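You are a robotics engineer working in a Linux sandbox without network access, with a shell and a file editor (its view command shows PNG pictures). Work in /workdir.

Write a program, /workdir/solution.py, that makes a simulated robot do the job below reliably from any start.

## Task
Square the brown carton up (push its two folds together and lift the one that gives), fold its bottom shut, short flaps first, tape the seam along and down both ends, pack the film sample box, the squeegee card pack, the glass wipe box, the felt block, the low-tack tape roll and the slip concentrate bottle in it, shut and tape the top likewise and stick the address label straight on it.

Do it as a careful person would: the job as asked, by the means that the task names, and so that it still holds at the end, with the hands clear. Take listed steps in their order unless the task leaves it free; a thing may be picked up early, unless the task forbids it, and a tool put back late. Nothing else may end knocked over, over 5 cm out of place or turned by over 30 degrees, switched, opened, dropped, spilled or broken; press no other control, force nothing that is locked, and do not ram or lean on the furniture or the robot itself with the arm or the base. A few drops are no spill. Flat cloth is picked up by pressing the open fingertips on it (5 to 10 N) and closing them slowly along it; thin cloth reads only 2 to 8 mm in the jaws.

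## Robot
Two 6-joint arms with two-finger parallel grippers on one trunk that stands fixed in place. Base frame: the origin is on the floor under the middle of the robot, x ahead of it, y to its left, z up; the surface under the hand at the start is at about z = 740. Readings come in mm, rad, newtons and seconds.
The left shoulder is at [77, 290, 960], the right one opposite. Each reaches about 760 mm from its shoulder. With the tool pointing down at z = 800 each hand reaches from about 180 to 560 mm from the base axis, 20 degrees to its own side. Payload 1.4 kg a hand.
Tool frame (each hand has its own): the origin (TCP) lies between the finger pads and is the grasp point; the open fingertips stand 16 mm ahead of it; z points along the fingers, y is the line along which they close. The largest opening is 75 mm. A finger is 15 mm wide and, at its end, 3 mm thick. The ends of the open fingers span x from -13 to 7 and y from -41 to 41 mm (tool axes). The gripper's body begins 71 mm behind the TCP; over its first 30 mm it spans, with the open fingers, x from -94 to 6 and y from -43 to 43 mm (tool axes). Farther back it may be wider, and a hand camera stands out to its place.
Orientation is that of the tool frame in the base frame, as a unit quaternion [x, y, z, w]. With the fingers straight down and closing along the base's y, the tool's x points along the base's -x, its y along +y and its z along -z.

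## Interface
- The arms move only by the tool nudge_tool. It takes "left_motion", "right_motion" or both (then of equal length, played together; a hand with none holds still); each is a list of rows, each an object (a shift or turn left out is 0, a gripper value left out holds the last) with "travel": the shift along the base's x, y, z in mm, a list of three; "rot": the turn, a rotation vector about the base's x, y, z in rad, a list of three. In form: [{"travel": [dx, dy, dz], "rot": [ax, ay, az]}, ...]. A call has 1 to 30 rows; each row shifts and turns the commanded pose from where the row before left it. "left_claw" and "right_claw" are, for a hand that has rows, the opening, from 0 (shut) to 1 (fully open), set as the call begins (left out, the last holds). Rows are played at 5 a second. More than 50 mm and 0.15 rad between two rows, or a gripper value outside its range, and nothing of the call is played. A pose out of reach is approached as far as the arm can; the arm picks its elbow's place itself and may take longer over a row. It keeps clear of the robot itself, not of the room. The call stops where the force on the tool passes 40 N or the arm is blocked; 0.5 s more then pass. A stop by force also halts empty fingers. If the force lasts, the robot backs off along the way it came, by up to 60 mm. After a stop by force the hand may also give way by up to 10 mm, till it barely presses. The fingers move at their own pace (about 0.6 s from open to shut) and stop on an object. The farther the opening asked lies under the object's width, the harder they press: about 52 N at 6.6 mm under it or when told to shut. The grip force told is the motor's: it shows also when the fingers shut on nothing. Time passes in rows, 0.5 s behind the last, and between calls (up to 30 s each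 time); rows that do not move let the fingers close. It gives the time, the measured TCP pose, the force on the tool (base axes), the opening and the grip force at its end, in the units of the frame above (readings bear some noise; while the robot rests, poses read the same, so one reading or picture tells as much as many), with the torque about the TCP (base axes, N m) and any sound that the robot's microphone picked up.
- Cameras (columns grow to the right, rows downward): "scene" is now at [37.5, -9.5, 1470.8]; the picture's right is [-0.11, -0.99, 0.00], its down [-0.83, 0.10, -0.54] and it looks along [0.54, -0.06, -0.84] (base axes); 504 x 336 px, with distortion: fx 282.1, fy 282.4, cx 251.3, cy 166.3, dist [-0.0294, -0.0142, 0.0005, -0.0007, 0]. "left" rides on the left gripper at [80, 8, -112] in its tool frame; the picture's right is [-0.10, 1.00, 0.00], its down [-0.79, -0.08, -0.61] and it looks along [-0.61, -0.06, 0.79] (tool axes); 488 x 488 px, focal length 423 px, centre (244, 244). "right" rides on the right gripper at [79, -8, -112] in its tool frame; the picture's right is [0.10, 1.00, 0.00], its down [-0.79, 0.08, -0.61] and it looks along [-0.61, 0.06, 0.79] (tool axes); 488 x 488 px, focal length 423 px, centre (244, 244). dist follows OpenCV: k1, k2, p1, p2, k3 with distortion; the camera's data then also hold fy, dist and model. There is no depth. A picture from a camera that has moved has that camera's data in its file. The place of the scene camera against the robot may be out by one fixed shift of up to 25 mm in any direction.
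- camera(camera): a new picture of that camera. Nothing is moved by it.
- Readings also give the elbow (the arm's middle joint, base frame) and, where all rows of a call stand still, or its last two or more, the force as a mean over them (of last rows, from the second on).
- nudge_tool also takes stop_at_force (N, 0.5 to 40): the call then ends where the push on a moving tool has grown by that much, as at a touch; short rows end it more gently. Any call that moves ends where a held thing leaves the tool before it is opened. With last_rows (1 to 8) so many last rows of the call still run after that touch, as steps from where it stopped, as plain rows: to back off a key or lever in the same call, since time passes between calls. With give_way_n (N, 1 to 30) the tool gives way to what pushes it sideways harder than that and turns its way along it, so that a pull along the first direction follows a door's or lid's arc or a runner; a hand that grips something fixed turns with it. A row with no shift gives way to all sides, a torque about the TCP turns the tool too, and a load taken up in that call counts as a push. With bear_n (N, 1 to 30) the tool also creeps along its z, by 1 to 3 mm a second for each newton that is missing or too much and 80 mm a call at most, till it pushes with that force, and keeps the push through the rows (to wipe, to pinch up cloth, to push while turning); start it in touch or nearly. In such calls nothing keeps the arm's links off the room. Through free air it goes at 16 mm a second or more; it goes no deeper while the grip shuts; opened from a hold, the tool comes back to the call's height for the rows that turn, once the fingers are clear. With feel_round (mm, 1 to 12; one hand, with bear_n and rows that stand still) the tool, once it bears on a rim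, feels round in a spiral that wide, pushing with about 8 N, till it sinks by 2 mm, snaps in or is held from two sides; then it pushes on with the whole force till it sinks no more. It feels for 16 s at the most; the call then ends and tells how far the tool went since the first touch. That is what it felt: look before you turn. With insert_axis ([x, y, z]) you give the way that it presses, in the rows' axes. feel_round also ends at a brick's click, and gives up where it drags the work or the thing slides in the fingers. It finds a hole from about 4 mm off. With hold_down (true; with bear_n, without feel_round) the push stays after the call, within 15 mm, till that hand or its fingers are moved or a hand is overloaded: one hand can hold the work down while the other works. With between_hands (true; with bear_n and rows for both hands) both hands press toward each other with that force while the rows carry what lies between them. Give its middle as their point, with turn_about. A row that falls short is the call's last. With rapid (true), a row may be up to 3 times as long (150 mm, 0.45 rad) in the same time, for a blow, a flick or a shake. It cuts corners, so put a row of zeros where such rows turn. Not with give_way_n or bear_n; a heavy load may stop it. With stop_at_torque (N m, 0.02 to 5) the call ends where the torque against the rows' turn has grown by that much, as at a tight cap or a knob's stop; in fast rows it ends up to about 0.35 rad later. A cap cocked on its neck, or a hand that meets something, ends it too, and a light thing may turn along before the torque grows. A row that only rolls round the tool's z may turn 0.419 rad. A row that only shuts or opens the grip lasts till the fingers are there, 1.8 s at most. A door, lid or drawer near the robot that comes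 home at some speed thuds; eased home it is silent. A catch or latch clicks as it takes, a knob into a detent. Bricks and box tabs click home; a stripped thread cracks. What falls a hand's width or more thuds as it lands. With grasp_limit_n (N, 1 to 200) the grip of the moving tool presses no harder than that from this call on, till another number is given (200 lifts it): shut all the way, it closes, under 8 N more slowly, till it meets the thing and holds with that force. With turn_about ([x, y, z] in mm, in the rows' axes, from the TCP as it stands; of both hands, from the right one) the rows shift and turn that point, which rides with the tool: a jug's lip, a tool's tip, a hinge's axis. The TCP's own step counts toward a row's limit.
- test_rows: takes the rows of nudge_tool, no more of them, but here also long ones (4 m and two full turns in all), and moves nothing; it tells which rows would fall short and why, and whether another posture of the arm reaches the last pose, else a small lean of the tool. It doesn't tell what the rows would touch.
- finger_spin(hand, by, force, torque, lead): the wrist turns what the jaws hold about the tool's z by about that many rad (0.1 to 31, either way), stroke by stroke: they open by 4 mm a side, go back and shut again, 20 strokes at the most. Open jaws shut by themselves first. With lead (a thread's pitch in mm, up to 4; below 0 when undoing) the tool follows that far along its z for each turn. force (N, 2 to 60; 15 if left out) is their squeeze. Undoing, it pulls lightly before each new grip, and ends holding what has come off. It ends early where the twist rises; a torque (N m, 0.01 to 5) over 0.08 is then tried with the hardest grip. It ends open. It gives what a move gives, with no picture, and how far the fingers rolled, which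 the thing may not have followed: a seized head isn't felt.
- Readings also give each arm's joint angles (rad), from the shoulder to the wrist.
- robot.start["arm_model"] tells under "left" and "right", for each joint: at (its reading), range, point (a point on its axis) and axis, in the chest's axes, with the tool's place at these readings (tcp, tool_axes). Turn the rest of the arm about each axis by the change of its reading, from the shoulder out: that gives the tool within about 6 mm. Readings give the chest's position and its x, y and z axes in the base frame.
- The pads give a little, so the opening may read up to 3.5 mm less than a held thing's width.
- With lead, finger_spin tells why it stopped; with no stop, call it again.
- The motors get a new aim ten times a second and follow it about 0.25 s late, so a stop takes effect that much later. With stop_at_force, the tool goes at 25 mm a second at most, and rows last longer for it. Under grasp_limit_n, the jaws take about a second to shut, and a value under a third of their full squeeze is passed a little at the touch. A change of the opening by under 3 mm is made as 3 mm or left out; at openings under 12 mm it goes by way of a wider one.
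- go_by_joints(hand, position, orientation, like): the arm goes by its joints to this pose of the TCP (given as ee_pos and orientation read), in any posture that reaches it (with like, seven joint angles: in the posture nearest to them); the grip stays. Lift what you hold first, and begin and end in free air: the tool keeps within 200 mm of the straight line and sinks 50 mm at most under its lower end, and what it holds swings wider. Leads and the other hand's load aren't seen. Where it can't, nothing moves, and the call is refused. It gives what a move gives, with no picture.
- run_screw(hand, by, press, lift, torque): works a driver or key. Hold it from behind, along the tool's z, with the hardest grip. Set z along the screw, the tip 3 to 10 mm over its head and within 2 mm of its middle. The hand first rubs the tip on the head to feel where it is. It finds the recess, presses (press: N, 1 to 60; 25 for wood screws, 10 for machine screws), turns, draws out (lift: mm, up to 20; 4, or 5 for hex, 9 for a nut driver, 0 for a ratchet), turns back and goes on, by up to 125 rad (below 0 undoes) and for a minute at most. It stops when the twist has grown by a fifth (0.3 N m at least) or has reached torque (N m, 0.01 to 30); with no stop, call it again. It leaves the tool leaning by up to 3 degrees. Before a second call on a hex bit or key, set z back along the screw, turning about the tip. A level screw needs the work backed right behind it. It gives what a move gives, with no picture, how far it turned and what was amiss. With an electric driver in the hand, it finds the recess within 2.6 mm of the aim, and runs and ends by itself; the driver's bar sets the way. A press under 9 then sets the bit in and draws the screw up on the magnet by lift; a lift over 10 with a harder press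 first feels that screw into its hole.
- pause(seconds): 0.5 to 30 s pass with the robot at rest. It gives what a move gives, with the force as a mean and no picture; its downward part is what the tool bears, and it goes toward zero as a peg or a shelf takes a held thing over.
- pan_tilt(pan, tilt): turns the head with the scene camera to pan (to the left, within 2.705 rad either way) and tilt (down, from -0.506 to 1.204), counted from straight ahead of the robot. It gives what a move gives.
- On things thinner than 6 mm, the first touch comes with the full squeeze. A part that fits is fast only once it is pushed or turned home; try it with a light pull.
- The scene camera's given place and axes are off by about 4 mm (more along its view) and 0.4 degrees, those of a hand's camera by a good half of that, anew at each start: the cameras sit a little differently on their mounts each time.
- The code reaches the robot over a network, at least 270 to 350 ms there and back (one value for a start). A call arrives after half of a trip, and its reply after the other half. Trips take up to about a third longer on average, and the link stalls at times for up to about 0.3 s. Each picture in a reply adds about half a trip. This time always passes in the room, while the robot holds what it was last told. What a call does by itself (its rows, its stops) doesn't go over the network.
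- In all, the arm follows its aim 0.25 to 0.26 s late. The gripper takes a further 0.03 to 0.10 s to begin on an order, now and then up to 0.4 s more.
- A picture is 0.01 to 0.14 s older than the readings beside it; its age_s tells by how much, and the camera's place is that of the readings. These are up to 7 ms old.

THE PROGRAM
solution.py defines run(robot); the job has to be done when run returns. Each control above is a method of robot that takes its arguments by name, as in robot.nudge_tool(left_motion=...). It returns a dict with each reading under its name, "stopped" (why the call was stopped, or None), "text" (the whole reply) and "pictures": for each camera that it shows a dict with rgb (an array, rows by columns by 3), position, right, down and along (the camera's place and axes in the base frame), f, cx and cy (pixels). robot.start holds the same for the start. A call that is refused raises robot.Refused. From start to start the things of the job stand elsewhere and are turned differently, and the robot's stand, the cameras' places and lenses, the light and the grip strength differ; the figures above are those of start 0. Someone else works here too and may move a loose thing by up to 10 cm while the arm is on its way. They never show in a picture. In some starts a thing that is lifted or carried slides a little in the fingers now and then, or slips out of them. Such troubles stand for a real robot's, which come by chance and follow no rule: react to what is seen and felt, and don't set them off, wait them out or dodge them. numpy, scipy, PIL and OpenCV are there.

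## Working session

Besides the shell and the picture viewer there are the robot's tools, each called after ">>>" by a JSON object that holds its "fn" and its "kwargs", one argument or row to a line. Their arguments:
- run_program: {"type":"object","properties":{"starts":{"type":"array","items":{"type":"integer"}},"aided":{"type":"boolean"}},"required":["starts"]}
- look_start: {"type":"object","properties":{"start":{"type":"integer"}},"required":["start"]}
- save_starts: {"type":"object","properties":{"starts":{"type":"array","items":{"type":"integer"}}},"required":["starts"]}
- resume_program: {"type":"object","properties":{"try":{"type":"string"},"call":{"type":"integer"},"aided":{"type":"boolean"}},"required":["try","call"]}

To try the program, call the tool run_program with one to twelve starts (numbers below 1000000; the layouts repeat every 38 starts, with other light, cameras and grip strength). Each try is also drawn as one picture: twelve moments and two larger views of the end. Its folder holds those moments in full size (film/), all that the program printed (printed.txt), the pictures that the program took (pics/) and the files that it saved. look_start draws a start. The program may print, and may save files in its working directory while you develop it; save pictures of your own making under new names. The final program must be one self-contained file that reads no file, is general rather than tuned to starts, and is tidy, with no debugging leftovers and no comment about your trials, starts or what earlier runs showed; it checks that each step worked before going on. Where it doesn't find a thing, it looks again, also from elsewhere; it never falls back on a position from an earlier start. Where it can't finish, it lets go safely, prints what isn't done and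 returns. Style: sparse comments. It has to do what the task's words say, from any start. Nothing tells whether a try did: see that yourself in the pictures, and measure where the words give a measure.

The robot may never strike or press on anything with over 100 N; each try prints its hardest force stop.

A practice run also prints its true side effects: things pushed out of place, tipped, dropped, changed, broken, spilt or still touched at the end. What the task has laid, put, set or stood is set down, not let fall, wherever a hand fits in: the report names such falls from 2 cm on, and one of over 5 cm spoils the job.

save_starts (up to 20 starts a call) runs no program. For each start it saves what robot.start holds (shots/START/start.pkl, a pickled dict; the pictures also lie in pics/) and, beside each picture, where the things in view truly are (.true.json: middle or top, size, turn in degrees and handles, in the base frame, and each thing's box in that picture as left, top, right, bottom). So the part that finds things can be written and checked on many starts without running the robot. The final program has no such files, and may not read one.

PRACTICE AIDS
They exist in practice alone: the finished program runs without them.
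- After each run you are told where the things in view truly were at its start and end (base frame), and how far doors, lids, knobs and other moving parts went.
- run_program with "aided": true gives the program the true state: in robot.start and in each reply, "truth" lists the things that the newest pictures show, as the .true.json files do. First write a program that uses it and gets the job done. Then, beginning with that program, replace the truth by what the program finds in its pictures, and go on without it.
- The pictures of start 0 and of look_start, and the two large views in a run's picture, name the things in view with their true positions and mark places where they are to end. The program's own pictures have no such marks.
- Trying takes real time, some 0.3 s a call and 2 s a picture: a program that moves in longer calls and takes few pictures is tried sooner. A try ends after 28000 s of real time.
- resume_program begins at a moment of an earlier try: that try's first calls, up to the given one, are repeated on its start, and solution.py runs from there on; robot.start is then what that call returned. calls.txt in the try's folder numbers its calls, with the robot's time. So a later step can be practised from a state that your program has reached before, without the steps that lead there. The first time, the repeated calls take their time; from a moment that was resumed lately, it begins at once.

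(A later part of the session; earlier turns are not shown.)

```bash
cd /workdir; cat src/bot.py src/shapes.py
```

```text
# ---------------------------------------------------------------- motion

class Trouble(Exception):
    pass


TIP = vec(0, 0, 16)
STIFFNESS = vec(80, 80, 80, 10, 10, 10)
LAG = np.radians([0.25, 0.6, 0.55, 0.35, 0.5, 0.4])
PLAY = np.radians([0.16, 0.04, 0.02, 0.04, 0.04, 0.05])
FLEX = np.radians([0.0, -0.04, -0.06, -0.5, -0.3, -0.1])
SKEW_SPREAD = np.r_[np.radians([1.5, 1.5, 1.5, 2.5, 2.5, 2.5]), np.radians([0.04, 0.08, 0.3, 0.3]),
                    4, 4, 4, np.radians([0.5] * 3), 2, 2, 2, np.radians([0.25] * 3)]


def small(x):
    return pose(x[:3], Rotation.from_rotvec(x[3:6]).as_matrix())


def twist(T):
    return np.r_[T[:3, 3], rotvec(T)]


def joint_axes(side, q):
    s = SIGN[side]
    shoulder, elbow, wrist, palm, T = arm_points(side, q)
    t = vec(s * math.sin(q[0]), math.cos(q[0]), 0)
    axes = np.array([-s * EZ, t, t, t, s * unit(np.cross(palm - wrist, t)), -s * T[:3, 2]])
    return np.array([vec(60, s * 300, 960), shoulder, elbow, wrist, palm, palm]), axes, T


def torques(side, q, point, force):
    """Joint torques (N m) made by a force at a point."""
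    origins, axes, _ = joint_axes(side, q)
    return (np.cross(point - origins, force) * axes).sum(1) / 1000


def own_weight(side, q):
    shoulder, elbow, wrist, palm, T = arm_points(side, q)
    origins, axes, _ = joint_axes(side, q)
    total = np.zeros(6)
    for count, mass, point in ((2, 1.2, (shoulder + elbow) / 2), (3, 1.0, (elbow + wrist) / 2), (4, 0.45, wrist),
                               (5, 0.4, palm), (6, 0.7, apply(T, (-38, 0, -95)))):
        total[:count] += (np.cross(point - origins, -9.81e-3 * mass * EZ) * axes).sum(1)[:count]
    return total


class Arm:
    """One arm: what it was told, and how its true pose differs from its readings."""

    def __init__(self, side, reading):
        self.side = side
        self.skew = np.zeros(len(SKEW_SPREAD))
        self.sent = reading
        self.way = np.zeros(6)
        self.trim = np.zeros(6)
        self.load = (0.0, np.zeros(3))
        self.press, self.contact = np.zeros(3), TIP
        self.opening, self.holds = 75.0, np.zeros((0, 4))
        self.aim = self.true(reading)

    def balls(self, Q, opening=None):
        hand = hand_balls(self.side, self.opening if opening is None else opening)
        return arm_balls(self.side, Q, np.r_[hand, self.holds])

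    def carried(self, q):
        """Joint torques from the thing in the hand and from the push that is asked for."""
        weight, centre = self.load
        if not weight and not self.press.any():
            return np.zeros(6)
        T = arm_points(self.side, q)[4]
        return torques(self.side, q, apply(T, centre), -weight * EZ) + torques(self.side, q, apply(T, self.contact), -self.press)

    def bent(self, q, skew, way):
        flex = FLEX + np.r_[0, skew[6:10], 0]
        return skew[:6] - flex * (own_weight(self.side, q) + self.carried(q)) - PLAY * way

    def mount(self, skew):
        foot = pose((60, SIGN[self.side] * 300, 960))
        return foot @ small(skew[10:16]) @ inv(foot)

    def true(self, reading, skew=None, way=None):
        skew, way = self.skew if skew is None else skew, self.way if way is None else way
        q = solve_arm(self.side, reading)[0]
        bent = arm_points(self.side, q + self.bent(q, skew, way))[4]
        return self.mount(skew) @ bent @ inv(arm_points(self.side, q)[4]) @ reading

    def joints(self, T):
        """Motor angles that bring the tool truly to T, and their distance from the limits."""
        q, margin = solve_arm(self.side, inv(self.mount(self.skew)) @ T)
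        reach = min(q[2] - FORE_BEND - 0.15, margin if q[2] <= FORE_BEND + 1e-6 else 9)
        q = q - self.bent(q, self.skew, self.way)
        return q, float(min((q - LOW).min(), (HIGH - q).min(), reach))

    def reached(self, q):
        return self.true(arm_points(self.side, q)[4])

    def order(self, T, press):
        """The pose to command next, with friction and load allowed for."""
        self.way = np.clip(self.way + (self.joints(T)[0] - self.joints(self.aim)[0]) / rad(0.15), -1, 1)
        self.aim, self.press = T, press
        q = self.joints(T)[0]
        q = q + LAG * self.way + self.trim - self.carried(q) / STIFFNESS
        self.sent = arm_points(self.side, np.clip(q, LOW + 0.012, HIGH - 0.012))[4]
        return self.sent


class Bot:
    """Both arms, moved in true base coordinates."""

    def __init__(self, robot):
        self.robot = robot
        self.last = robot.start
        self.arm = {h: Arm(h, self.reading(h)) for h in SIDES}
        self.solids = {}

    def reading(self, h):
        return pose(self.last[h + '_ee_pos'], Rotation.from_quat(self.last[h + '_orientation']).as_matrix())

    def at(self, h):
        return self.arm[h].true(self.reading(h))

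    def aim(self, h):
        return self.arm[h].aim

    def width(self, h):
        return self.last[h + '_width']

    def error(self, h):
        return self.at(h)[:3, 3] - self.aim(h)[:3, 3]

    def push(self, h):
        """The outer force on the tool, from how far the joints stand off their aims."""
        arm = self.arm[h]
        q = solve_arm(h, self.reading(h))[0]
        off = (q - solve_arm(h, arm.sent)[0] + LAG * arm.way) * STIFFNESS - arm.carried(q)
        point = apply(self.at(h), arm.contact)
        J = np.column_stack([torques(h, q, point, e) for e in np.eye(3)])
        noise = LAG * STIFFNESS
        return np.linalg.lstsq(J / noise[:, None], off / noise, rcond=None)[0] - arm.press

    def move(self, left=None, right=None, speed=180.0, spin=0.6, claw=None, rest=0, press=None, least=1, **options):
        """Play lists of poses, both hands in step; returns why it stopped early, or None."""
        paths = {h: [p] if isinstance(p, np.ndarray) else list(p) for h, p in zip(SIDES, (left, right)) if p is not None}
        for h in [*(claw or {}), *(press or {})]:
            paths.setdefault(h, [self.aim(h)])
        tracks = {h: [self.aim(h)] for h in paths}
        for k in range(max(len(p) for p in paths.values())):
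            ends = {h: (tracks[h][-1], p[min(k, len(p) - 1)]) for h, p in paths.items()}
            n = max(max(norm(b[:3, 3] - a[:3, 3]) / speed, norm(rotvec(b @ inv(a))) / spin) for a, b in ends.values())
            n = max(1, math.ceil(5 * n - 1e-6), least)
            for h, (a, b) in ends.items():
                tracks[h] += [blend(a, b, (i + 1) / n) for i in range(n)]
        for h, t in tracks.items():
            t += [t[-1]] * rest
            worst = min((self.arm[h].joints(T) for T in t), key=lambda a: a[1])
            if worst[1] < -0.01: print('  !! margin', h, round(worst[1], 2), [round(float(a), 2) for a in worst[0]]) #DEV
        count = len(next(iter(tracks.values()))) - 1
        chunk = math.ceil(count / math.ceil(count / 26))
        ramp = np.minimum(np.arange(count + 1) / (count - rest), 1)[:, None]
        for h in tracks:
            now = self.arm[h].press
            tracks[h] = list(zip(tracks[h], now + ramp * (np.asarray((press or {}).get(h, now)) - now)))
        for i in range(0, count, chunk):
            stop = self.play({h: t[i:i + chunk + 1] for h, t in tracks.items()}, claw or {}, options)
            if stop:
                return stop
        return None

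    def play(self, tracks, claw, options):
        orders = {h: [self.arm[h].sent] + [self.arm[h].order(*step) for step in t[1:]] for h, t in tracks.items()}
        while len(next(iter(orders.values()))) > 1:
            fine = {h: o[:1] for h, o in orders.items()}
            for k in range(len(next(iter(orders.values()))) - 1):
                n = max(max(norm(o[k + 1][:3, 3] - o[k][:3, 3]) / 49.5, norm(rotvec(o[k + 1] @ inv(o[k]))) / 0.149) for o in orders.values())
                n = max(1, math.ceil(n))
                for h, o in orders.items():
                    fine[h] += [blend(o[k], o[k + 1], (i + 1) / n) for i in range(n)]
            call = {h + '_motion': [{'travel': (B[:3, 3] - A[:3, 3]).tolist(), 'rot': rotvec(B @ inv(A)).tolist()}
                                    for A, B in zip(o[:30], o[1:31])] for h, o in fine.items()}
            call.update({h + '_claw': float(np.clip(w / 75.0, 0, 1)) for h, w in claw.items()})
            self.last = self.robot.nudge_tool(**call, **options)
            for h, w in claw.items():
                self.arm[h].opening = max(w, min(self.width(h), self.arm[h].opening))
            self.log(tracks) #DEV
            stop = self.last['stopped'] or ('out of reach' if 'out of reach' in self.last['text'] else None)
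            if not stop:
                orders = {h: o[30:] for h, o in fine.items()}
            elif 'left the tool' in stop and not any(self.arm[h].load[0] for h in tracks):
                row = int(re.search(r'row (\d+)', stop)[1])
                orders = {h: [self.reading(h)] + o[min(row, len(o) - 1):] for h, o in fine.items()}
            else:
                for h in tracks:
                    self.resync(h)
                return stop
        return None

    def pause(self, seconds):
        self.last = self.robot.pause(seconds=seconds)

    def resync(self, h):
        arm = self.arm[h]
        arm.sent, arm.way, arm.trim, arm.press = self.reading(h), np.zeros(6), np.zeros(6), np.zeros(3)
        arm.aim = self.at(h)

    def settle(self, *hands, within=1.5, tries=3):
        """In free air: trim the orders till the hands are where they were sent."""
        for _ in range(tries):
            off = [h for h in hands if norm(self.error(h)) > within]
            if not off:
                break
            for h in off:
                arm = self.arm[h]
                arm.trim = np.clip(arm.trim + 0.8 * (arm.joints(arm.aim)[0] - solve_arm(h, self.reading(h))[0]), -0.15, 0.15)
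            self.move(**{h: self.aim(h) for h in off})

    def posture(self, h, T=None):
        return solve_arm(h, self.aim(h) if T is None else T)[0]

    def gaps(self, h, Q, skip=(), other=None, opening=None, instead=None):
        """Least distance of an arm from the room and from the other arm, for each posture."""
        mine = centres, radii = self.arm[h].balls(Q, opening)
        solids = [s for name, group in {**self.solids, **(instead or {})}.items() if name not in skip for s in group]
        gap = (distances(centres, solids) - radii).min(1)
        gap = np.minimum(gap, (distances(centres[:, 2:], BODY) - radii[2:]).min(1) - 5)
        gap = np.minimum(gap, ball_gaps((centres[:, :2], radii[:2]), (centres[:, 9:], radii[9:])))
        if 'table' not in skip:
            gap = np.minimum(gap, (centres[..., 2] - radii).min(1) - TABLE)
        if 'arm' not in skip:
            gap = np.minimum(gap, ball_gaps(mine, self.arm[OTHER[h]].balls(self.posture(OTHER[h]) if other is None else other)) - 5)
        return gap

    def merit(self, h, poses, enough=25.0, **how):
        """How well an arm can take these poses, in mm of clearance; negative where it cannot."""
        solved = [self.arm[h].joints(T) for T in poses]
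        slack = min(m for _, m in solved) - 0.03
        if slack < 0:
            return 100 * slack - 100
        return min(float(self.gaps(h, np.array([self.posture(h, T) for T in poses]), **how).min()), 200 * slack, enough)

    def travel(self, left=None, right=None, claw=None, clear=28.0, speed=240.0):
        """Go to poses through free air, round whatever is known to stand in the way."""
        goals = {h: T for h, T in zip(SIDES, (left, right)) if T is not None}
        claw = claw or {}
        ends = {h: (self.posture(h), self.posture(h, T)) for h, T in goals.items()}

        def test(h, other=None):
            opening = max(self.arm[h].opening, claw.get(h, 0))
            (a, b), need = ends[h], self.gaps(h, np.array(ends[h]), other=other, opening=opening) - 1
            limit = min(0.12, *[(np.minimum(q - LOW, HIGH - q)).min() - 1e-3 for q in ends[h]])

            def free(Q):
                ramp = np.minimum(*[k + 0.2 * np.linalg.norm((Q - q) * REACH, axis=1) for k, q in zip(need, (a, b))])
                inside = (np.minimum(Q - LOW, HIGH - Q).min(1) > limit) & (Q[:, 2] > min(0.5, a[2], b[2]) - 1e-3)
                return inside & (self.gaps(h, Q, other=other, opening=opening) > np.minimum(clear, ramp))
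            return free
        for order in [list(goals), list(goals)[::-1]][:len(goals)]:
            ways, other = {}, None
            for h in order:
                blocked = self.gaps(h, ends[h][1], skip=[*self.solids, 'table'], other=other)[0] < -3
                ways[h] = None if blocked else find_way(*ends[h], test(h, other))
                other = ends[h][1]
            if all(ways.values()):
                break
        else:
            raise Trouble('no free way for the %s arm' % ' and '.join(goals))
        paths = {h: self.rows_along(h, ways[h], goals[h], speed) for h in order}
        if len(paths) == 2:
            n = max(map(len, paths.values()))
            both = {h: p + p[-1:] * (n - len(p)) for h, p in paths.items()}
            gaps = ball_gaps(*[self.arm[h].balls(np.array([self.posture(h, T) for T in p])) for h, p in both.items()])
            if gaps.min() > min(50.0, gaps[0] - 1, gaps[-1] - 1):
                return self.move(**both, claw=claw, speed=245, spin=0.745)
        for h, path in paths.items():
            stop = self.move(**{h: path}, claw={k: w for k, w in claw.items() if k == h}, speed=245, spin=0.745)
            if stop:
                return stop
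        return None

    def rows_along(self, h, way, goal, speed):
        """Poses a row apart along a joint-space path, easing off at its corners."""
        poses = []
        for a, b in zip(way, way[1:]):
            Ts = [arm_points(h, q)[4] for q in np.linspace(a, b, 9)]
            n = 8 * max(max(norm(B[:3, 3] - A[:3, 3]), 300 * norm(rotvec(B @ inv(A)))) for A, B in zip(Ts, Ts[1:])) / (0.17 * speed)
            steps = np.linspace(0, 1, math.ceil(n + 1e-6) + 1)[1:]
            poses += [arm_points(h, a + (b - a) * t)[4] for t in steps]
        return poses[:-1] + [goal]


# ---------------------------------------------------------------- the things

LENGTH, WIDTH, FLAP, BOARD = 220.0, 150.0, 75.5, 3.5
RIM = {'front': 50.5, 'back': 50.5, 'left': 46.8, 'right': 46.8}
END = {'top': 1.0, 'bottom': -1.0}
SHORT, LONG = ('left', 'right'), ('front', 'back')


def wall_frames(B, shear):
    """For each wall its inner face's frame (x along it, y outward, z to the top) and its length."""
    across = vec(-math.cos(shear), math.sin(shear), 0)
    out = {}
    for name, middle, along, size in (('front', across * WIDTH / 2, EX, LENGTH), ('back', -across * WIDTH / 2, -EX, LENGTH),
                                      ('left', -EX * LENGTH / 2, across, WIDTH), ('right', EX * LENGTH / 2, -across, WIDTH)):
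        out[name] = B @ pose(middle, np.column_stack([along, np.cross(EZ, along), EZ])), size
    return out


def flap_frame(W, wall, end, angle):
    """A flap's frame at its crease: y outward, z to its free edge."""
    return W @ pose((0, 0, END[end] * RIM[wall]), rot(EY, 0 if end == 'top' else math.pi) @ rot(EX, angle))


class Carton:
    """Where the carton is (x to its right wall, z to its top), how square, and how its flaps stand."""

    def __init__(self, B, shear):
        self.pose, self.shear = B, shear
        self.flaps = {(wall, end): 0.0 for wall in RIM for end in END}

    def crease(self, wall, end, angle=0.0):
        return flap_frame(wall_frames(self.pose, self.shear)[wall][0], wall, end, angle)

    def flap(self, wall, end):
        half = (LENGTH if wall in LONG else WIDTH) / 2
        return block(self.crease(wall, end, self.flaps[wall, end]), (-half, 0, 0), (half, BOARD, FLAP))

    def solids(self, but=()):
        walls = [block(W, (-size / 2, 0, -RIM[wall]), (size / 2, BOARD, RIM[wall]))
                 for wall, (W, size) in wall_frames(self.pose, self.shear).items()]
        return walls + [self.flap(*key) for key in self.flaps if key not in but]
```

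```bash
cd /workdir; cat src/fold.py src/tape.py
```

```text
# ---------------------------------------------------------------- folding

RIDGES = np.array([(-44, 12, -46), (-44, -12, -46), (4, 17, -46), (4, -17, -46)], float)


def pointed(point, R, contact=TIP):
    return pose(np.asarray(point, float) - R @ contact, R)


def leaning(heading, lean, roll=0.0):
    """Tool axes with the fingers leant from straight down towards a heading; the camera is on top at no roll."""
    d = vec(math.cos(heading), math.sin(heading), 0)
    return facing(d * math.sin(lean) - EZ * math.cos(lean), d * math.cos(lean) + EZ * math.sin(lean)) @ rot(EZ, roll)


def sole_path(C, heading, roll, angles):
    """Poses that bear down on a flap's free edge with a flank of the shut fingers; heading 0 is tips inward."""
    toes = math.copysign(1, math.cos(heading))
    R = leaning(heading - math.pi / 2, rad(55), roll)
    ridges = RIDGES @ R.T
    rise = np.arctan2(ridges[:, 2], toes * ridges[:, 1])
    ridge = unit(RIDGES[np.argmin(rise)])
    reach = abs(math.cos(rise.min())) / max(abs((R @ ridge)[1]), 0.5)
    for angle in angles:
        slope = rad(np.interp(angle, (0, 15, 35), (16, 10, 0)))
        want = -toes * slope + rad(np.interp(angle, (60, 90, 105), (0, 20, 22 + 10 * (toes > 0))))
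        radius, back = np.interp(angle, (60, 85), (FLAP, 58)), np.interp(angle, (60, 85), (28 * reach, 0))
        contact = TIP + ridge * back + vec(5 * np.sign(ridge[0]), 3 * np.sign(ridge[1]), -2) * min(back / 10, 1)
        T = pointed(rot(EX, rad(angle)) @ (0, BOARD, radius), rot(EX, toes * (want - rise.min())) @ R, contact)
        yield C @ T, contact, C[:3, :3] @ (0, -math.tan(slope), -1)


class Folding:
    def choose(self, options, what, least=0.0):
        """The best of (score, ...) options."""
        best = max(options, key=lambda o: o[0], default=None)
        if best is None or best[0] < least:
            raise Trouble('found no way to ' + what + ('' if best is None else ' (%.0f)' % best[0]))
        print('   choose', what, [round(a, 2) if isinstance(a, float) else a for a in best if isinstance(a, (int, float, str))]) #DEV
        return best[1:]

    def aside(self, h):
        return pose((210, SIGN[h] * 470, 1010), facing((0.25, 0, -1), -EX))

    def alone(self, h, T, **how):
        """Bring one hand to T with the other out of its way."""
        b, o = self.bot, OTHER[h]
        near = b.gaps(h, b.posture(h, T), skip=[*b.solids, 'table'])[0] < 90
        b.travel(**{h: T}, **({o: self.aside(o)} if near else {}), **how)

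    def stand_up(self, end, goals):
        """Pinch the upper flap at one end of the lying carton and stand the carton with that end up."""
        b, box = self.bot, self.box
        wall = max(LONG, key=lambda w: box.crease(w, end)[2, 3])

        def pinch(tilt, slant, along, side):
            return box.crease(wall, end, -tilt) @ pose((along, BOARD / 2, 55), facing((math.sin(slant), 0, -math.cos(slant)), side * EX))

        def way(start, goal):
            inward = -(goal @ inv(box.pose) @ box.crease(wall, end))[:3, 1]
            A, B = shifted(start, 45 * EZ), shifted(goal, 30 * EZ + 25 * inward)
            return [shifted(blend(A, B, t), 45 * math.sin(math.pi * t) * EZ) for t in np.linspace(0, 1, 9)] + [shifted(goal, 12 * EZ + 18 * inward)]

        def options():
            for h, tilt, slant, along, side in itertools.product(SIDES, (15, 25), range(-60, 61, 15), (-40, 0, 40), (1, -1)):
                grip, held = pinch(rad(tilt), rad(slant), along, side), inv(box.pose) @ pinch(0, rad(slant), along, side)
                first = min(b.merit(h, [grip], skip=['carton', 'arm']), b.merit(h, [grip @ pose((0, 0, -55))], opening=60, skip=['arm']))
                for cost, goal in goals if first > 0 else []:
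                    path = [T @ held for T in way(grip @ inv(held), goal)]
                    score = min(first, b.merit(h, path + [goal @ held @ pose((0, 0, -40))], skip=['carton', 'arm']))
                    yield score - 0.1 * (tilt - 15) - 0.03 * abs(along) - cost, h, tilt, slant, along, grip, held, path, goal
        h, *_, grip, held, path, goal = self.choose(options(), 'stand the carton up')
        arm = b.arm[h]
        self.alone(h, grip @ pose((0, 0, -55)), claw={h: 60})
        b.settle(h)
        b.move(**{h: grip}, speed=60)
        b.move(claw={h: 0}, rest=3)
        arm.load = (1.0, inv(held)[:3, 3])
        self.note('pinched') #DEV
        b.move(**{h: path[:-1]}, speed=110, spin=0.45, rest=2)
        self.note('path') #DEV
        b.move(**{h: [path[-1], shifted(goal, -4 * EZ) @ held]}, speed=35)
        self.note('down') #DEV
        arm.load = (0.0, np.zeros(3))
        b.move(claw={h: 30}, rest=2)
        self.note('open') #DEV
        b.move(**{h: goal @ held @ pose((0, 0, -40))}, speed=70)
        box.pose = goal
        self.survey()

    def press_flap(self, wall, end, angle, dwell=0.0, hands=SIDES):
        b, box = self.bot, self.box
        C = box.crease(wall, end)
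        first = deg(box.flaps[wall, end])
        angles = np.linspace(first, angle, 10)
        rest = {'carton': box.solids(but=[(wall, end)] + [(w, end) for w in RIM if box.flaps[w, end] > rad(30)])}

        def options():
            for h, heading, roll in itertools.product(hands, (0, 20, -20, 180, 160, 200), range(-90, 91, 30)):
                steps = list(sole_path(C, rad(heading), rad(roll), angles))
                above = shifted(steps[0][0], 30 * EZ)
                score = b.merit(h, [above] + [T for T, _, _ in steps[::3]], skip=['arm'], opening=0, instead=rest)
                yield score - 10 * abs(math.sin(rad(heading))) - 0.04 * abs(roll), h, heading, roll, steps, above
        h, _, _, steps, above = self.choose(options(), 'fold the %s %s flap' % (wall, end), -8)
        self.alone(h, above, claw={h: 0})
        b.settle(h, within=2.5)
        b.move(**{h: steps[0][0]}, speed=50)
        force = 5.5 if wall in SHORT else 8.5
        for i in (1, 4, 7):
            b.arm[h].contact = steps[i + 1][1]
            b.move(**{h: [T for T, _, _ in steps[i:i + 3]]}, press={h: force * steps[i + 2][2]}, speed=35)
            self.note('press') #DEV
        if dwell:
            b.pause(dwell)
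        b.move(**{h: [T for T, _, _ in steps[-2:3:-1]] + [shifted(steps[4][0], 35 * EZ)]}, press={h: np.zeros(3)}, speed=90)
        b.arm[h].contact = TIP
        box.flaps[wall, end] = rad(0.55 * angle)
        self.survey()

    def break_crease(self, wall, end, depth, gap, dwell=0.0):
        """With a finger each side of the wall, bend the flap well past level so that it stays down."""
        b, box = self.bot, self.box
        C = box.crease(wall, end)

        def options():
            for h, side, lean in itertools.product(SIDES, (1, -1), range(-45, 46, 5)):
                R = facing((math.sin(rad(lean)), 0, -math.cos(rad(lean))), side * EX)
                poses = [C @ pointed((0.5 * depth * math.tan(rad(lean)), -15, z), R) for z in (65, 20, 0, -depth)]
                rest = {'carton': [box.flap(w, end) for w in LONG]}
                score = min(b.merit(h, poses, skip=['carton', 'arm'], opening=60), b.merit(h, poses, skip=['arm'], opening=60, instead=rest) + 8)
                yield score - 0.1 * abs(lean), h, lean, poses
        h, _, (above, touch, level, deep) = self.choose(options(), 'set the %s %s flap' % (wall, end))
        self.alone(h, above, claw={h: 60})
        b.settle(h, within=2)
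        b.move(**{h: [touch, level]}, press={h: -7 * EZ}, speed=50)
        self.note('level') #DEV
        b.move(**{h: deep}, press={h: -6 * EZ}, speed=40)
        self.note('deep') #DEV
        b.move(claw={h: gap}, press={h: -4 * EZ}, rest=2)
        self.note('squeezed') #DEV
        if dwell:
            b.pause(dwell)
        b.move(claw={h: 60}, rest=2)
        b.move(**{h: [level, above]}, press={h: np.zeros(3)}, speed=90)
        box.flaps[wall, end] = rad(90)
        self.survey()


# ---------------------------------------------------------------- taping

ROLL, ROLLER, ROLLER_RADIUS = vec(38, 9, 0), vec(142, -50, -1), 12.0
GUN_LEVEL = TABLE + 29
GUN_SOLIDS = [((-16, -45, -29), (92, 63, 29)), ((-153, -30, -15), (-16, -8, 15)), ((85, -63, -29), (154, -15, 25))]
GUN_BALLS = np.array([(38 + 30 * math.cos(a), 9 + 30 * math.sin(a), 0, 30) for a in np.arange(6) * math.pi / 3]
                     + [(x, -19, 0, 17) for x in (-140, -110, -80, -50, -25)]
                     + [(x, y, z, 15) for x, y in ((140, -48), (112, -42), (85, -40)) for z in (-14, 12)])
FIRST_GRIP = pose((-68, -19, -6), facing(-EZ, -EX))
WORK_GRIP = pose((-50, -19, -6), facing(-EZ, EX))
END_ROLL, TAIL, LEAN_IN, LEAN_OUT = LENGTH / 2 + BOARD + ROLLER_RADIUS, 58.0, -20.0, 44.0


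def gun_at(S, s, z, lean):
    """The gun with its roller's axis at (s, z) over the seam S and its handle leant forward by lean."""
    x, y = vec(-math.sin(lean), 0, -math.cos(lean)), vec(-math.cos(lean), 0, math.sin(lean))
    return S @ pointed((s, 0, z), np.column_stack([x, y, np.cross(x, y)]), ROLLER)


class Taping:
    def gun_lies(self, G):
        self.gun = G
        self.bot.solids['gun'] = [block(G, *corners) for corners in GUN_SOLIDS]

    def grip_gun(self, grip):
        b, arm = self.bot, self.bot.arm['right']
        self.alone('right', shifted(self.gun @ grip, 60 * EZ), claw={'right': 60})
        b.settle('right')
        self.find_gun(grip)
        b.move(right=shifted(self.gun @ grip, 30 * EZ), speed=80)
        b.move(right=self.gun @ grip, speed=80)
        b.settle('right', within=2, tries=1)
        b.move(claw={'right': 0}, rest=3)
        arm.load = (4.3, apply(inv(grip), (20, 0, 0)))
        arm.holds = np.c_[apply(inv(grip), GUN_BALLS[:, :3]), GUN_BALLS[:, 3]]
        del b.solids['gun']
        b.move(right=shifted(self.gun @ grip, 45 * EZ), speed=60)

    def lay_gun(self, G, grip):
        b, arm = self.bot, self.bot.arm['right']
        b.move(right=shifted(G @ grip, 25 * EZ), speed=100)
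        b.move(right=G @ grip, speed=40)
        arm.load, arm.holds = (0.0, np.zeros(3)), np.zeros((0, 4))
        b.move(right=G @ grip, rest=1)
        b.move(claw={'right': 60}, rest=2)
        b.move(right=shifted(G @ grip, 60 * EZ), speed=120)
        self.gun_lies(G)

    def turn_gun(self):
        self.grip_gun(FIRST_GRIP)
        self.lay_gun(shifted(turned(self.gun, EZ, rad(50), apply(self.gun, ROLL)), (-50, -30, 0)), FIRST_GRIP)

    def seam(self, end):
        """Frame on the shut flaps: x along the seam from right to left, z up."""
        B = self.box.pose
        x = unit(B[:3, 0] * (1, 1, 0))
        x = x * np.sign(x @ (-0.4, 1, 0))
        return pose(apply(B, (0, 0, END[end] * (RIM['front'] + BOARD))), np.column_stack([x, np.cross(EZ, x), EZ]))

    def tape_path(self, S):
        marks = ((-165, -40, LEAN_IN), (-END_ROLL, -TAIL, LEAN_IN), (-END_ROLL, 0, LEAN_IN), (0, 12, 0),
                 (105, 12, LEAN_OUT - 12), (END_ROLL, -TAIL, LEAN_OUT), (END_ROLL + 30, -TAIL, LEAN_OUT - 20))
        return [gun_at(S, s, z, rad(lean)) @ WORK_GRIP for s, z, lean in marks]

    def seam_hold(self, S, z):
        return S @ pointed((55, 0, z), leaning(math.pi, rad(40), math.pi))

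    def side_hold(self, S):
        """Where the left hand can bear on the carton while the gun goes down the far end."""
        b = self.bot
        gun = b.arm['right'].balls(np.array([b.posture('right', T) for T in self.tape_path(S)[4:]]), 22)
        for s, heading, lean, roll in itertools.product((-60, 0, 60), (90, 120, 150), (35, 55), (180, 120)):
            T = S @ pointed((s, -50, 0), leaning(rad(heading), rad(lean), rad(roll)))
            poses = [shifted(T, 12 * EZ), shifted(T, 45 * EZ)]
            score = b.merit('left', poses, skip=['arm', 'carton'], opening=0)
            if score > 0:
                score = min(score, ball_gaps(gun, b.arm['left'].balls(b.posture('left', T), 0)).min() - 10)
            yield score - 0.02 * (abs(s) + lean), s, heading, lean, roll, T

    def roll_to(self, S, s, z, lean, force, speed=35.0):
        """Run the roller to a place, bearing on the carton with a force given in the seam's axes."""
        b = self.bot
        goal, push = gun_at(S, s, z, rad(lean)) @ WORK_GRIP, S[:3, :3] @ force
        b.move(right=goal, press={'right': push}, speed=speed, spin=0.35, least=3)
        miss = self.roller(S) - (s, 0, z)
        free = np.asarray(force) == 0
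        if abs(miss[free]).max() > 3:
            b.move(right=shifted(goal, -S[:3, :3] @ np.clip(miss * free, -10, 10)), speed=30)
        self.rep(S, (s, z)) #DEV

    def roller(self, S):
        return apply(inv(S) @ self.bot.at('right') @ inv(WORK_GRIP), ROLLER)

    def tape(self, end):
        b, box = self.bot, self.box
        S = self.seam(end)
        b.arm['right'].contact = apply(inv(WORK_GRIP), ROLLER)
        b.travel(right=self.tape_path(S)[0], left=self.seam_hold(S, 80), claw={'left': 64}, speed=180)
        b.settle('left')
        b.move(left=self.seam_hold(S, 38), speed=60)
        b.move(left=self.seam_hold(S, 20), press={'left': -10 * EZ}, speed=30)
        b.move(left=self.seam_hold(S, 0), press={'left': -16 * EZ}, claw={'left': 26}, speed=18)
        for wall in RIM:
            box.flaps[wall, end] = rad(90)
        self.survey()
        self.ck('held') #DEV
        S = self.seam(end)
        b.move(right=gun_at(S, -END_ROLL - 14, -TAIL, rad(LEAN_IN)) @ WORK_GRIP, speed=60)
        b.settle('right')
        self.roll_to(S, -END_ROLL, -TAIL, LEAN_IN, (0, 0, 0), speed=20)
        self.roll_to(S, -END_ROLL, -TAIL, LEAN_IN, (5.5, 0, 0))
        self.roll_to(S, -END_ROLL, -25, LEAN_IN, (5.5, 0, 0))
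        self.roll_to(S, -END_ROLL, -9, LEAN_IN, (4.5, 0, 0), speed=15)
        self.roll_to(S, -END_ROLL, -9, LEAN_IN, (0, 0, 0))
        b.move(right=[gun_at(S, s, z, rad(LEAN_IN)) @ WORK_GRIP for s, z in ((-END_ROLL - 3, 8), (-119, 17))], speed=30)
        self.roll_to(S, -106, 14, LEAN_IN, (0, 0, 0), speed=20)
        self.roll_to(S, -106, 12, LEAN_IN, (0, 0, -6))
        self.roll_to(S, -50, 12, -8, (0, 0, -7))
        self.roll_to(S, 8, 12, 0, (0, 0, -9))
        b.move(press={'left': np.zeros(3)}, least=3)
        b.move(left=shifted(b.aim('left'), S[:3, :3] @ (30, 0, 50)), speed=80)
        b.travel(left=self.aside('left'), claw={'left': 0})
        self.roll_to(S, 60, 12, 18, (0, 0, -7))
        self.roll_to(S, 104, 12, LEAN_OUT - 12, (0, 0, -5.5), speed=25)
        self.survey()
        *_, hold = self.choose(self.side_hold(S), 'hold the carton')
        b.travel(left=shifted(hold, 45 * EZ))
        b.move(left=hold, speed=50)
        b.move(press={'left': -15 * EZ}, least=4)
        self.ck('side') #DEV
        self.roll_to(S, 104, 12, LEAN_OUT - 12, (0, 0, 0))
        b.move(right=[gun_at(S, s, z, rad(LEAN_OUT)) @ WORK_GRIP for s, z in ((121, 15), (END_ROLL + 4, 6))], speed=30)
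        self.roll_to(S, END_ROLL + 2, -10, LEAN_OUT, (0, 0, 0), speed=20)
        self.roll_to(S, END_ROLL, -10, LEAN_OUT, (-4.5, 0, 0))
        self.roll_to(S, END_ROLL, -TAIL, LEAN_OUT, (-5.5, 0, 0), speed=25)
        self.ck('down') #DEV
        for lean in (30, 20, 10): self.roll_to(S, END_ROLL + 0.4 * (LEAN_OUT - lean), -TAIL, lean, (-3, 0, 0))
        self.roll_to(S, END_ROLL + 20, -TAIL, 20, (0, 0, 0))
        self.roll_to(S, END_ROLL + 50, -TAIL + 10, 20, (0, 0, 0))
        self.roll_to(S, END_ROLL + 60, 40, 10, (0, 0, 0))
```

```bash
cd /workdir; cat src/dev.py exp/h4.py exp/e4.py; cat tools/dry.py tools/mk.sh tools/lib.py
```

```text
import time, json, sys, pickle
np.set_printoptions(precision=1, suppress=True, linewidth=200)
T0 = time.time()
QUIET = [False]
def _log(self, hands):
    L = self.last
    for h in hands:
        if QUIET[0]: break
        T = self.at(h); a = self.aim(h)
        print('  [%.1f] %s p%s e%s r%s F%s w%.1f' % (L['time_s'], h[0], T[:3, 3].round(0).astype(int), (T[:3, 3] - a[:3, 3]).round(1), np.degrees(rotvec(T @ inv(a))).round(0).astype(int), self.push(h), L[h + '_width']))
    extra = [l for l in L['text'].split('\n') if not any(l.startswith(k) for k in ('time_s', 'left_', 'right_', 'chest', 'head pan', 'left joints', 'right joints'))]
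    extra = [l for l in extra if l and not l.startswith('stops so far')]
    if L['stopped'] or extra: print('   >> [%.1f]' % L['time_s'], ' / '.join(extra)[:300])
Bot.log = _log
def things(r):
    t = r.get('truth') or []
    t = t['things'] if isinstance(t, dict) else t
    return {x['name']: x for x in t}
def snap(b, cam='scene', note='', show='carton'):
    r = b.robot.camera(camera=cam)
    T = things(r); o = []
    for n, x in T.items():
        if any(k in n for k in show.split(',')) and 'inside' not in n:
            n = n.replace('brown carton ', '').replace(' flap', '').replace('bottom', 'B').replace('top', 'T')
            if 'now' in x: o.append('%s %d' % (n, x['now']) + (' c%s' % [int(a) for a in x['centre']] if 'wall' in n else ''))
            else: o.append('%s %s y%d t%d' % (n, [int(a) for a in x['centre']], x['yaw'], x['tilt']))
    print('SNAP', cam, note, 'wall %.0f' % (time.time() - T0), '; '.join(o))
    return r
NCALL = [0]
class Counted:
    def __init__(s, r): s.r = r; s.start = r.start; s.Refused = r.Refused
    def __getattr__(s, n):
        f = getattr(s.r, n)
        def g(**k):
            NCALL[0] += 1
            return f(**k)
        return g
def devbot(robot, start=None):
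    import os
    robot = Counted(robot)
    b = Bot(robot); S = robot.start
    if robot.start['time_s'] > 0:
        import glob
        c = []
        for f in glob.glob('/workdir/ck/%s_*.pkl' % start):
            t, x = map(float, os.path.basename(f)[:-4].split('_')[1:3])
            if -0.3 < S['time_s'] - t < 1.6 and abs(x - S['left_ee_pos'][0]) < 1.5: c.append((-os.path.getmtime(f), f))
        key = min(c)[1][9:]
        b.arm, b.memo = pickle.load(open('/workdir/' + key, 'rb'))
        b.arm = {h: Arm.__new__(Arm) for h in SIDES} if False else {h: _arm(d) for h, d in b.arm.items()}
    else:
        b.memo = {}
        S = pickle.load(open('/workdir/v/skew.pkl', 'rb'))
        for h in SIDES:
            b.arm[h].skew = S[str(start), h]; b.resync(h)
    b.start = start; b.solids = b.memo.setdefault('solids', {})
    return b
def _arm(d):
    a = Arm.__new__(Arm); a.opening, a.holds = 0.0, np.zeros((0, 4)); a.__dict__.update(d); return a
def ck(b, note=''):
    L = b.last
    pickle.dump(({h: a.__dict__ for h, a in b.arm.items()}, b.memo), open('/workdir/ck/%s_%.1f_%.1f.pkl' % (b.start, L['time_s'], L['left_ee_pos'][0]), 'wb'))
    print('CK', note, L['time_s'], 'call +%d' % NCALL[0])
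def tip(p, R): return pose(np.asarray(p, float) - R @ vec(0, 0, 16), R)
def live(b, keys='wall'):
    T = things(b.last); o = []
    for n, x in T.items():
        if any(k in n for k in keys.split(',')) and 'inside' not in n:
            n = n.replace('brown carton ', '').replace(' flap', '').replace('bottom', 'B').replace('top', 'T')
            if 'now' in x: o.append('%s %d' % (n, x['now']) + (' c%s' % [int(a) for a in x['centre']] if 'wall' in n else ''))
            else: o.append('%s %s y%d t%d' % (n, [int(a) for a in x['centre']], x['yaw'], x['tilt']))
    return '; '.join(o)
def true_carton(r):
    T = things(r); i = T['brown carton inside']
    return i
CAM = {'left': pose((80, 8, -112), np.column_stack([unit([-0.10, 1, 0]), unit(np.cross([-0.61, -0.06, 0.79], [-0.10, 1, 0])), unit([-0.61, -0.06, 0.79])])),
       'right': pose((79, -8, -112), np.column_stack([unit([0.10, 1, 0]), unit(np.cross([-0.61, 0.06, 0.79], [0.10, 1, 0])), unit([-0.61, 0.06, 0.79])]))}
def look(h, target, d, dist, up):
    """tool pose so that the camera looks along d at target; 'up' = where picture top points"""
    d = unit(d); y = -unit(np.asarray(up, float) - d * np.dot(up, d)); C = pose(np.asarray(target, float) - d * dist, np.column_stack([np.cross(y, d), y, d]))
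    U, _, V = np.linalg.svd(CAM[h][:3, :3])
    return C @ turned(np.eye(4), EX, rad(-6)) @ inv(pose(CAM[h][:3, 3], U @ V))
def save_view(b, h, name):
    r = b.robot.camera(camera=h); p = dict(r['pictures'][h]); v = View(p)
    if h in SIDES: P = b.at(h) @ inv(b.reading(h)) @ v.pose @ small(b.arm[h].skew[16:22])
    else: P = v.pose
    pickle.dump((p, P, {k: b.at(k) for k in SIDES}, things(r)), open(name + '.pkl', 'wb'))
    return r
def gun_true(r):
    g = [x for n, x in things(r).items() if 'gun' in n]
    return pose(g[0]['centre'], rot(EZ, rad(g[0]['yaw']))) if g else None
def gunpose(B, s, z, lam):
    x = vec(-math.sin(lam), 0, -math.cos(lam)); y = vec(-math.cos(lam), 0, math.sin(lam)); R = np.column_stack([x, y, np.cross(x, y)])
    return B @ pose(vec(s, 0, z) - R @ vec(142, -50, 0), R)
def extra(b):
    return [l for l in b.last['text'].split('\n') if not any(l.startswith(k) for k in ('time_s', 'left_', 'right_', 'chest', 'head pan', 'left joints', 'right joints'))]
def box_true(r):
    """box frame: x to right wall, z to top, y to front wall; shear angle"""
    T = things(r); w = [x['now'] for n, x in T.items() if n.endswith(('left wall', 'right wall'))] + [180 - x['now'] for n, x in T.items() if n.endswith('back wall')]
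    th = rad(np.mean(w)) if w else rad(90); c, s = 75 * math.cos(th), 75 * math.sin(th)
    M = dict(front=(-c, s + 1.75), back=(c, -s - 1.75), left=(-111.75, 0), right=(111.75, 0)); P = []; Q = []
    for n, x in T.items():
        k = n.split()[2:]
        if n == 'brown carton': P.append((*M['front'], 0)); Q.append(x['centre'])
        elif n.startswith('brown') and k[-1] == 'wall': P.append((*M[k[0]], 0)); Q.append(x['centre'])
        elif n.startswith('brown') and k[-1] == 'flap':
            P.append((*M[k[0]], (50.5 if k[0] in ('front', 'back') else 46.8) * (1 if k[1] == 'top' else -1))); Q.append(x['pivot'])
    if len(P) < 3: return None, th
    P, Q = np.array(P), np.array(Q); U, S, V = np.linalg.svd((Q - Q.mean(0)).T @ (P - P.mean(0)))
    R = U @ np.diag([1, 1, np.linalg.det(U @ V)]) @ V
    return pose(Q.mean(0) - R @ P.mean(0), R), th
def boxline(b, r=None):
    r = r or b.last; B, th = box_true(r)
    f = ' '.join('%s%s%d' % (n.split()[2][0].upper(), n.split()[3][0], x['now']) for n, x in sorted(things(r).items(), key=lambda a: a[0].split()[::-1]) if n.endswith('flap') and abs(x['now']) >= 2)
    if B is None: return 'nobox ' + f
    return 'box %d,%d,%d yaw%.0f%s sh%.0f %s' % (*B[:3, 3], deg(math.atan2(B[1, 0], B[0, 0])), (' z%.2f,%.2f,%.2f' % tuple(B[:3, 2])) * int(abs(B[2, 2]) < 0.9995), deg(th), f)
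def state(b, note=''):
    print(note, '%.0fs' % b.last['time_s'], boxline(b), '|', ' '.join('%s e%d,%d,%d F%d,%d,%d' % (h[0], *b.error(h).round(), *b.push(h).round()) for h in SIDES), b.last['stopped'] or '')
def scene(b):
    r = b.robot.camera(camera='scene'); b.last = {**b.last, 'truth': r.get('truth')}; return r

def true_world(b, start=None):
    T = {}
    for c in ('scene', 'left', 'right'): T.update({x['name']: x for x in json.load(open('/workdir/shots/%d/pics/000_%s.true.json' % (b.start, c)))['things']})
    T.update(things(b.last))
    for n, x in T.items():
        if 'size' in x and 'centre' in x and not n.startswith('brown'):
            b.solids[n] = [(pose(x['centre'], rot(EZ, rad(x['yaw']))), vec(*x['size']) / 2)]
    if b.start == 15:
        b.solids['poster'] = [block(np.eye(4), (720, -180, 740), (950, 240, 1010))]
        b.solids.setdefault('label feeder', [block(pose((656, -285, 777)), (-85, -60, -37), (60, 60, 40))])
        b.solids.setdefault('red tape gun', [(pose((475, -390, 769)), vec(160, 70, 29))])
    see_box(b)
def see_box(b):
    B, th = box_true(b.last)
    if B is not None:
        T = things(b.last); A = b.memo.setdefault('flaps', {})
        A.update({tuple(n.split()[2:4]): rad(x['now']) for n, x in T.items() if n.endswith('flap')})
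        c = Carton(B, th); c.flaps.update(A); b.solids['carton'] = c.solids()
    return B, th

class DevJob(*[c for n, c in list(globals().items()) if n in ('Folding', 'Taping', 'Turning', 'Packing')]):
    def __init__(s, robot, start):
        s.fake = type(robot).__name__ == 'Fake'; QUIET[0] = True
        s.bot = b = robot.bot() if s.fake else devbot(robot, start); s.box = b.memo.get('box')
        if s.box is not None: c = Carton(None, 0); c.__dict__.update(s.box); s.box = c
        if not s.fake:
            scene(b)
            if 'poster' not in b.solids: true_world(b)
            if s.box is None: s.box = Carton(*box_true(b.last))
        s.survey()
        s.gun = b.memo.get('gun')
        if s.gun is None:
            b.solids.pop('red tape gun', None)
            s.gun_lies(pose((469, -396, 769), rot(EZ, rad(2))))
    def find_gun(s, grip):
        if not s.fake:
            s.gun_lies(gun_true(s.bot.robot.camera(camera='right'))); print('gun', s.gun[:3, 3], deg(math.atan2(s.gun[1, 0], s.gun[0, 0])))
    def survey(s):
        b = s.bot
        if not s.fake:
            scene(b); B, th = box_true(b.last)
            if B is not None: s.box.pose, s.box.shear = B, th
            s.box.flaps.update({tuple(n.split()[2:4]): rad(x['now']) for n, x in things(b.last).items() if n.endswith('flap')})
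            state(b, 'survey')
        b.solids['carton'] = s.box.solids()
    def rep(s, S, t):
        if not s.fake: print('  roll', t, s.roller(S).round(0), 'F', (s.bot.push('right') @ S[:3, :3]).round(0), boxline(s.bot)[:22])
    def note(s, t):
        if not s.fake: scene(s.bot); state(s.bot, t)
    def ck(s, t=''):
        s.bot.memo['box'] = dict(s.box.__dict__); s.bot.memo['gun'] = s.gun
        if not s.fake: ck(s.bot, t)
def run(robot):
    j=DevJob(robot,15); b=j.bot
    b.move(left=shifted(b.aim('left'),(0,40,10)),right=shifted(b.aim('right'),(-20,-60,-5)))
    b.move(left=shifted(b.aim('left'),(0,0,100)))
    j.stand_up('bottom',[(0.05*abs(x-445)+0.3*abs(a-138),pose((x,-70,866),rot(EZ,rad(a))@np.column_stack([-EX,EY,-EZ]))) for x in (445,425) for a in (138,130,120)])
    j.ck('stood')
    for w in SHORT: j.press_flap(w,'bottom',105)
    for w in SHORT: j.break_crease(w,'bottom',36,22,dwell=6)
    j.ck('short')
    for w in LONG: j.press_flap(w,'bottom',90,dwell=3)
    j.ck('long')
    j.turn_gun(); j.grip_gun(WORK_GRIP); j.ck('gun')
    j.tape('bottom')
def run(robot):
    b=devbot(robot,15); QUIET[0]=True
    def lean(a): return facing([0.15,math.sin(rad(a)),-math.cos(rad(a))],-EX)
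    X,Y=445,35; F=pose((X,Y,0))
    r=snap(b,show='wall')
    for th,f,l in ((25,12,3),(35,8,-2),(50,6,-8),(65,6,-14),(80,6,-20),(90,6,-22),(100,6,-24)):
        c=vec(0,-110-150*math.cos(rad(th)),3.5+150*math.sin(rad(th))); d=unit(vec(0,110,0)-c)
        R=lean(l); p=c+vec(0,-7,740)+R[:,2]*12
        b.move(right=F@tip(p,R),press={'right':f*d,'left':(0,-f*d[1],-2)},speed=40)
        print(th,b.error('right'),b.push('right'),b.error('left'),b.push('left'),live(b))
    snap(b,'right',show='wall'); snap(b,show='carton')
    ck(b,'over')
    b.move(press={'right':(0,0,0),'left':(0,0,0)},least=4);  print(live(b))
    for k in range(4):
        b.move(right=shifted(b.aim('right'),(0,-15,8)),speed=30); print(b.error('right'),b.push('right'),live(b))
    for k in range(3):
        b.last=robot.pause(seconds=3); print(live(b))
    snap(b,show='carton')
    ck(b,'free')
"""dry.py CKFILE|lying : run solution.py against a kinematic fake"""
import sys,glob,os
exec(open('/workdir/solution.py').read())
class Fake:
    fake=True; Refused=RuntimeError
    def __init__(s): s.start=pickle.load(open('/workdir/shots/15/start.pkl','rb')); s.t=0; s.n=0
    def bot(s):
        b=Bot(s); b.start=15; s.b=b
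        f=sys.argv[1] if len(sys.argv)>1 else max(glob.glob('/workdir/ck/*'),key=os.path.getmtime)
        A,b.memo=pickle.load(open(f,'rb')); b.arm={h:_arm(d) for h,d in A.items()}; b.solids=b.memo.setdefault('solids',{})
        if 'poster' not in b.solids:
            b.last={**b.last,'truth':[]}; true_world(b); b.memo['box']=dict(Carton(pose((448,-29,818),rot(EZ,rad(-2))@np.column_stack([-EY,-EZ,EX])),rad(84)).__dict__)
        b.last=s.reply(0); return b
    def reply(s,dt):
        s.t+=dt; s.n+=1; r={**s.start,'time_s':s.t,'stopped':None,'text':''}
        for h,a in s.b.arm.items():
            T=arm_points(h,a.joints(a.aim)[0])[4]; r[h+'_ee_pos']=T[:3,3]; r[h+'_orientation']=Rotation.from_matrix(T[:3,:3]).as_quat(); r[h+'_width']=a.opening
        return r
    def nudge_tool(s,**k): return s.reply(0.9+0.2*len(k.get('left_motion') or k['right_motion']))
    def pause(s,seconds): return s.reply(seconds)
    def camera(s,**k): return {**s.reply(0.4),'truth':[]}
F=Fake(); t=time.time(); run(F); print('dry: %d calls, %.0f s sim, %.1f s cpu'%(F.n,F.t,time.time()-t))
#!/bin/bash
# mk.sh exp.py : dev build
cd /workdir; cat $(cat src/ORDER) src/dev.py "$@" > solution.py; python3 -m py_compile solution.py
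exec(''.join(open('/workdir/'+f).read() for f in open('/workdir/src/ORDER').read().split())+open('/workdir/src/dev.py').read())
from PIL import Image, ImageDraw
def tile(ims,cols,out):
    h=max(i.shape[0] for i in ims); w=max(i.shape[1] for i in ims)
    W=np.zeros((h*((len(ims)+cols-1)//cols),w*cols,3),np.uint8)
    for k,i in enumerate(ims):
        if i.ndim==2: i=np.dstack([i]*3)
        W[(k//cols)*h:(k//cols)*h+i.shape[0],(k%cols)*w:(k%cols)*w+i.shape[1]]=np.clip(i,0,255)
    Image.fromarray(W).save(out)
def draw(v,segs,s=1,col=(0,255,0),im=None,camera=None):
    if im is None: im=cv2.resize(v.rgb.astype(np.uint8),None,fx=s,fy=s,interpolation=cv2.INTER_CUBIC)
    for a,b in segs:
        p=(v.project(np.linspace(a,b,8),camera)+0.5)*s-0.5
        cv2.polylines(im,[np.round(np.clip(p,-5000,5000)*16).astype(np.int32)],False,col,1,cv2.LINE_AA,4)
    return im
def loadpic(path):
    d=json.load(open(path[:-4]+'.json')); d['rgb']=np.array(Image.open(path).convert('RGB')); return d
def loadview(f):
    p,P,at,T=pickle.load(open(f,'rb')); v=View(p); v.pose=P; v.at=at; v.T=T; return v
def ortho(v,F,xr,yr,s=3):
    """picture rectified on the plane z=0 of F; x up, y left"""
    X,Y=np.meshgrid(np.arange(xr[1],xr[0],-1/s),np.arange(yr[1],yr[0],-1/s),indexing='ij')
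    p=v.project(apply(F,np.stack([X,Y,0*X],-1))); im=sample(v.rgb,p); im[~v.inside(p,0)]=0
    im=np.ascontiguousarray((255*(np.clip(im,0,255)/255)**0.6).astype(np.uint8))
    for x in range(int(math.ceil(xr[0]/20))*20,int(xr[1]),20):
        r=min(int((xr[1]-x)*s),im.shape[0]-1); im[r,::4]=(0,255,0); cv2.putText(im,str(x),(2,r),0,0.35,(0,255,255))
    for y in range(int(math.ceil(yr[0]/20))*20,int(yr[1]),20):
        c=min(int((yr[1]-y)*s),im.shape[1]-1); im[::4,c]=(0,255,0); cv2.putText(im,str(y),(c,10),0,0.35,(0,255,255))
    return im
def tri(obs):
    A=np.zeros((3,3));B=np.zeros(3)
    for v,p in obs:
        d=unit(v.rays(np.array(p,float))); M=np.eye(3)-np.outer(d,d); A+=M; B+=M@v.pose[:3,3]
    x=np.linalg.solve(A,B); return x,[round(norm(v.project(x)-p),1) for v,p in obs]
class FakeRobot:
    start=pickle.load(open('/workdir/shots/15/start.pkl','rb'))
    def nudge_tool(s,**k): return {**s.start,'stopped':None,'text':''}
def fake():
    b=Bot(FakeRobot()); QUIET[0]=True; b.memo={}; b.start=15
    for h in SIDES: b.arm[h].aim=pose((200,SIGN[h]*480,1000),facing(-EZ,-EX))
    return b
```

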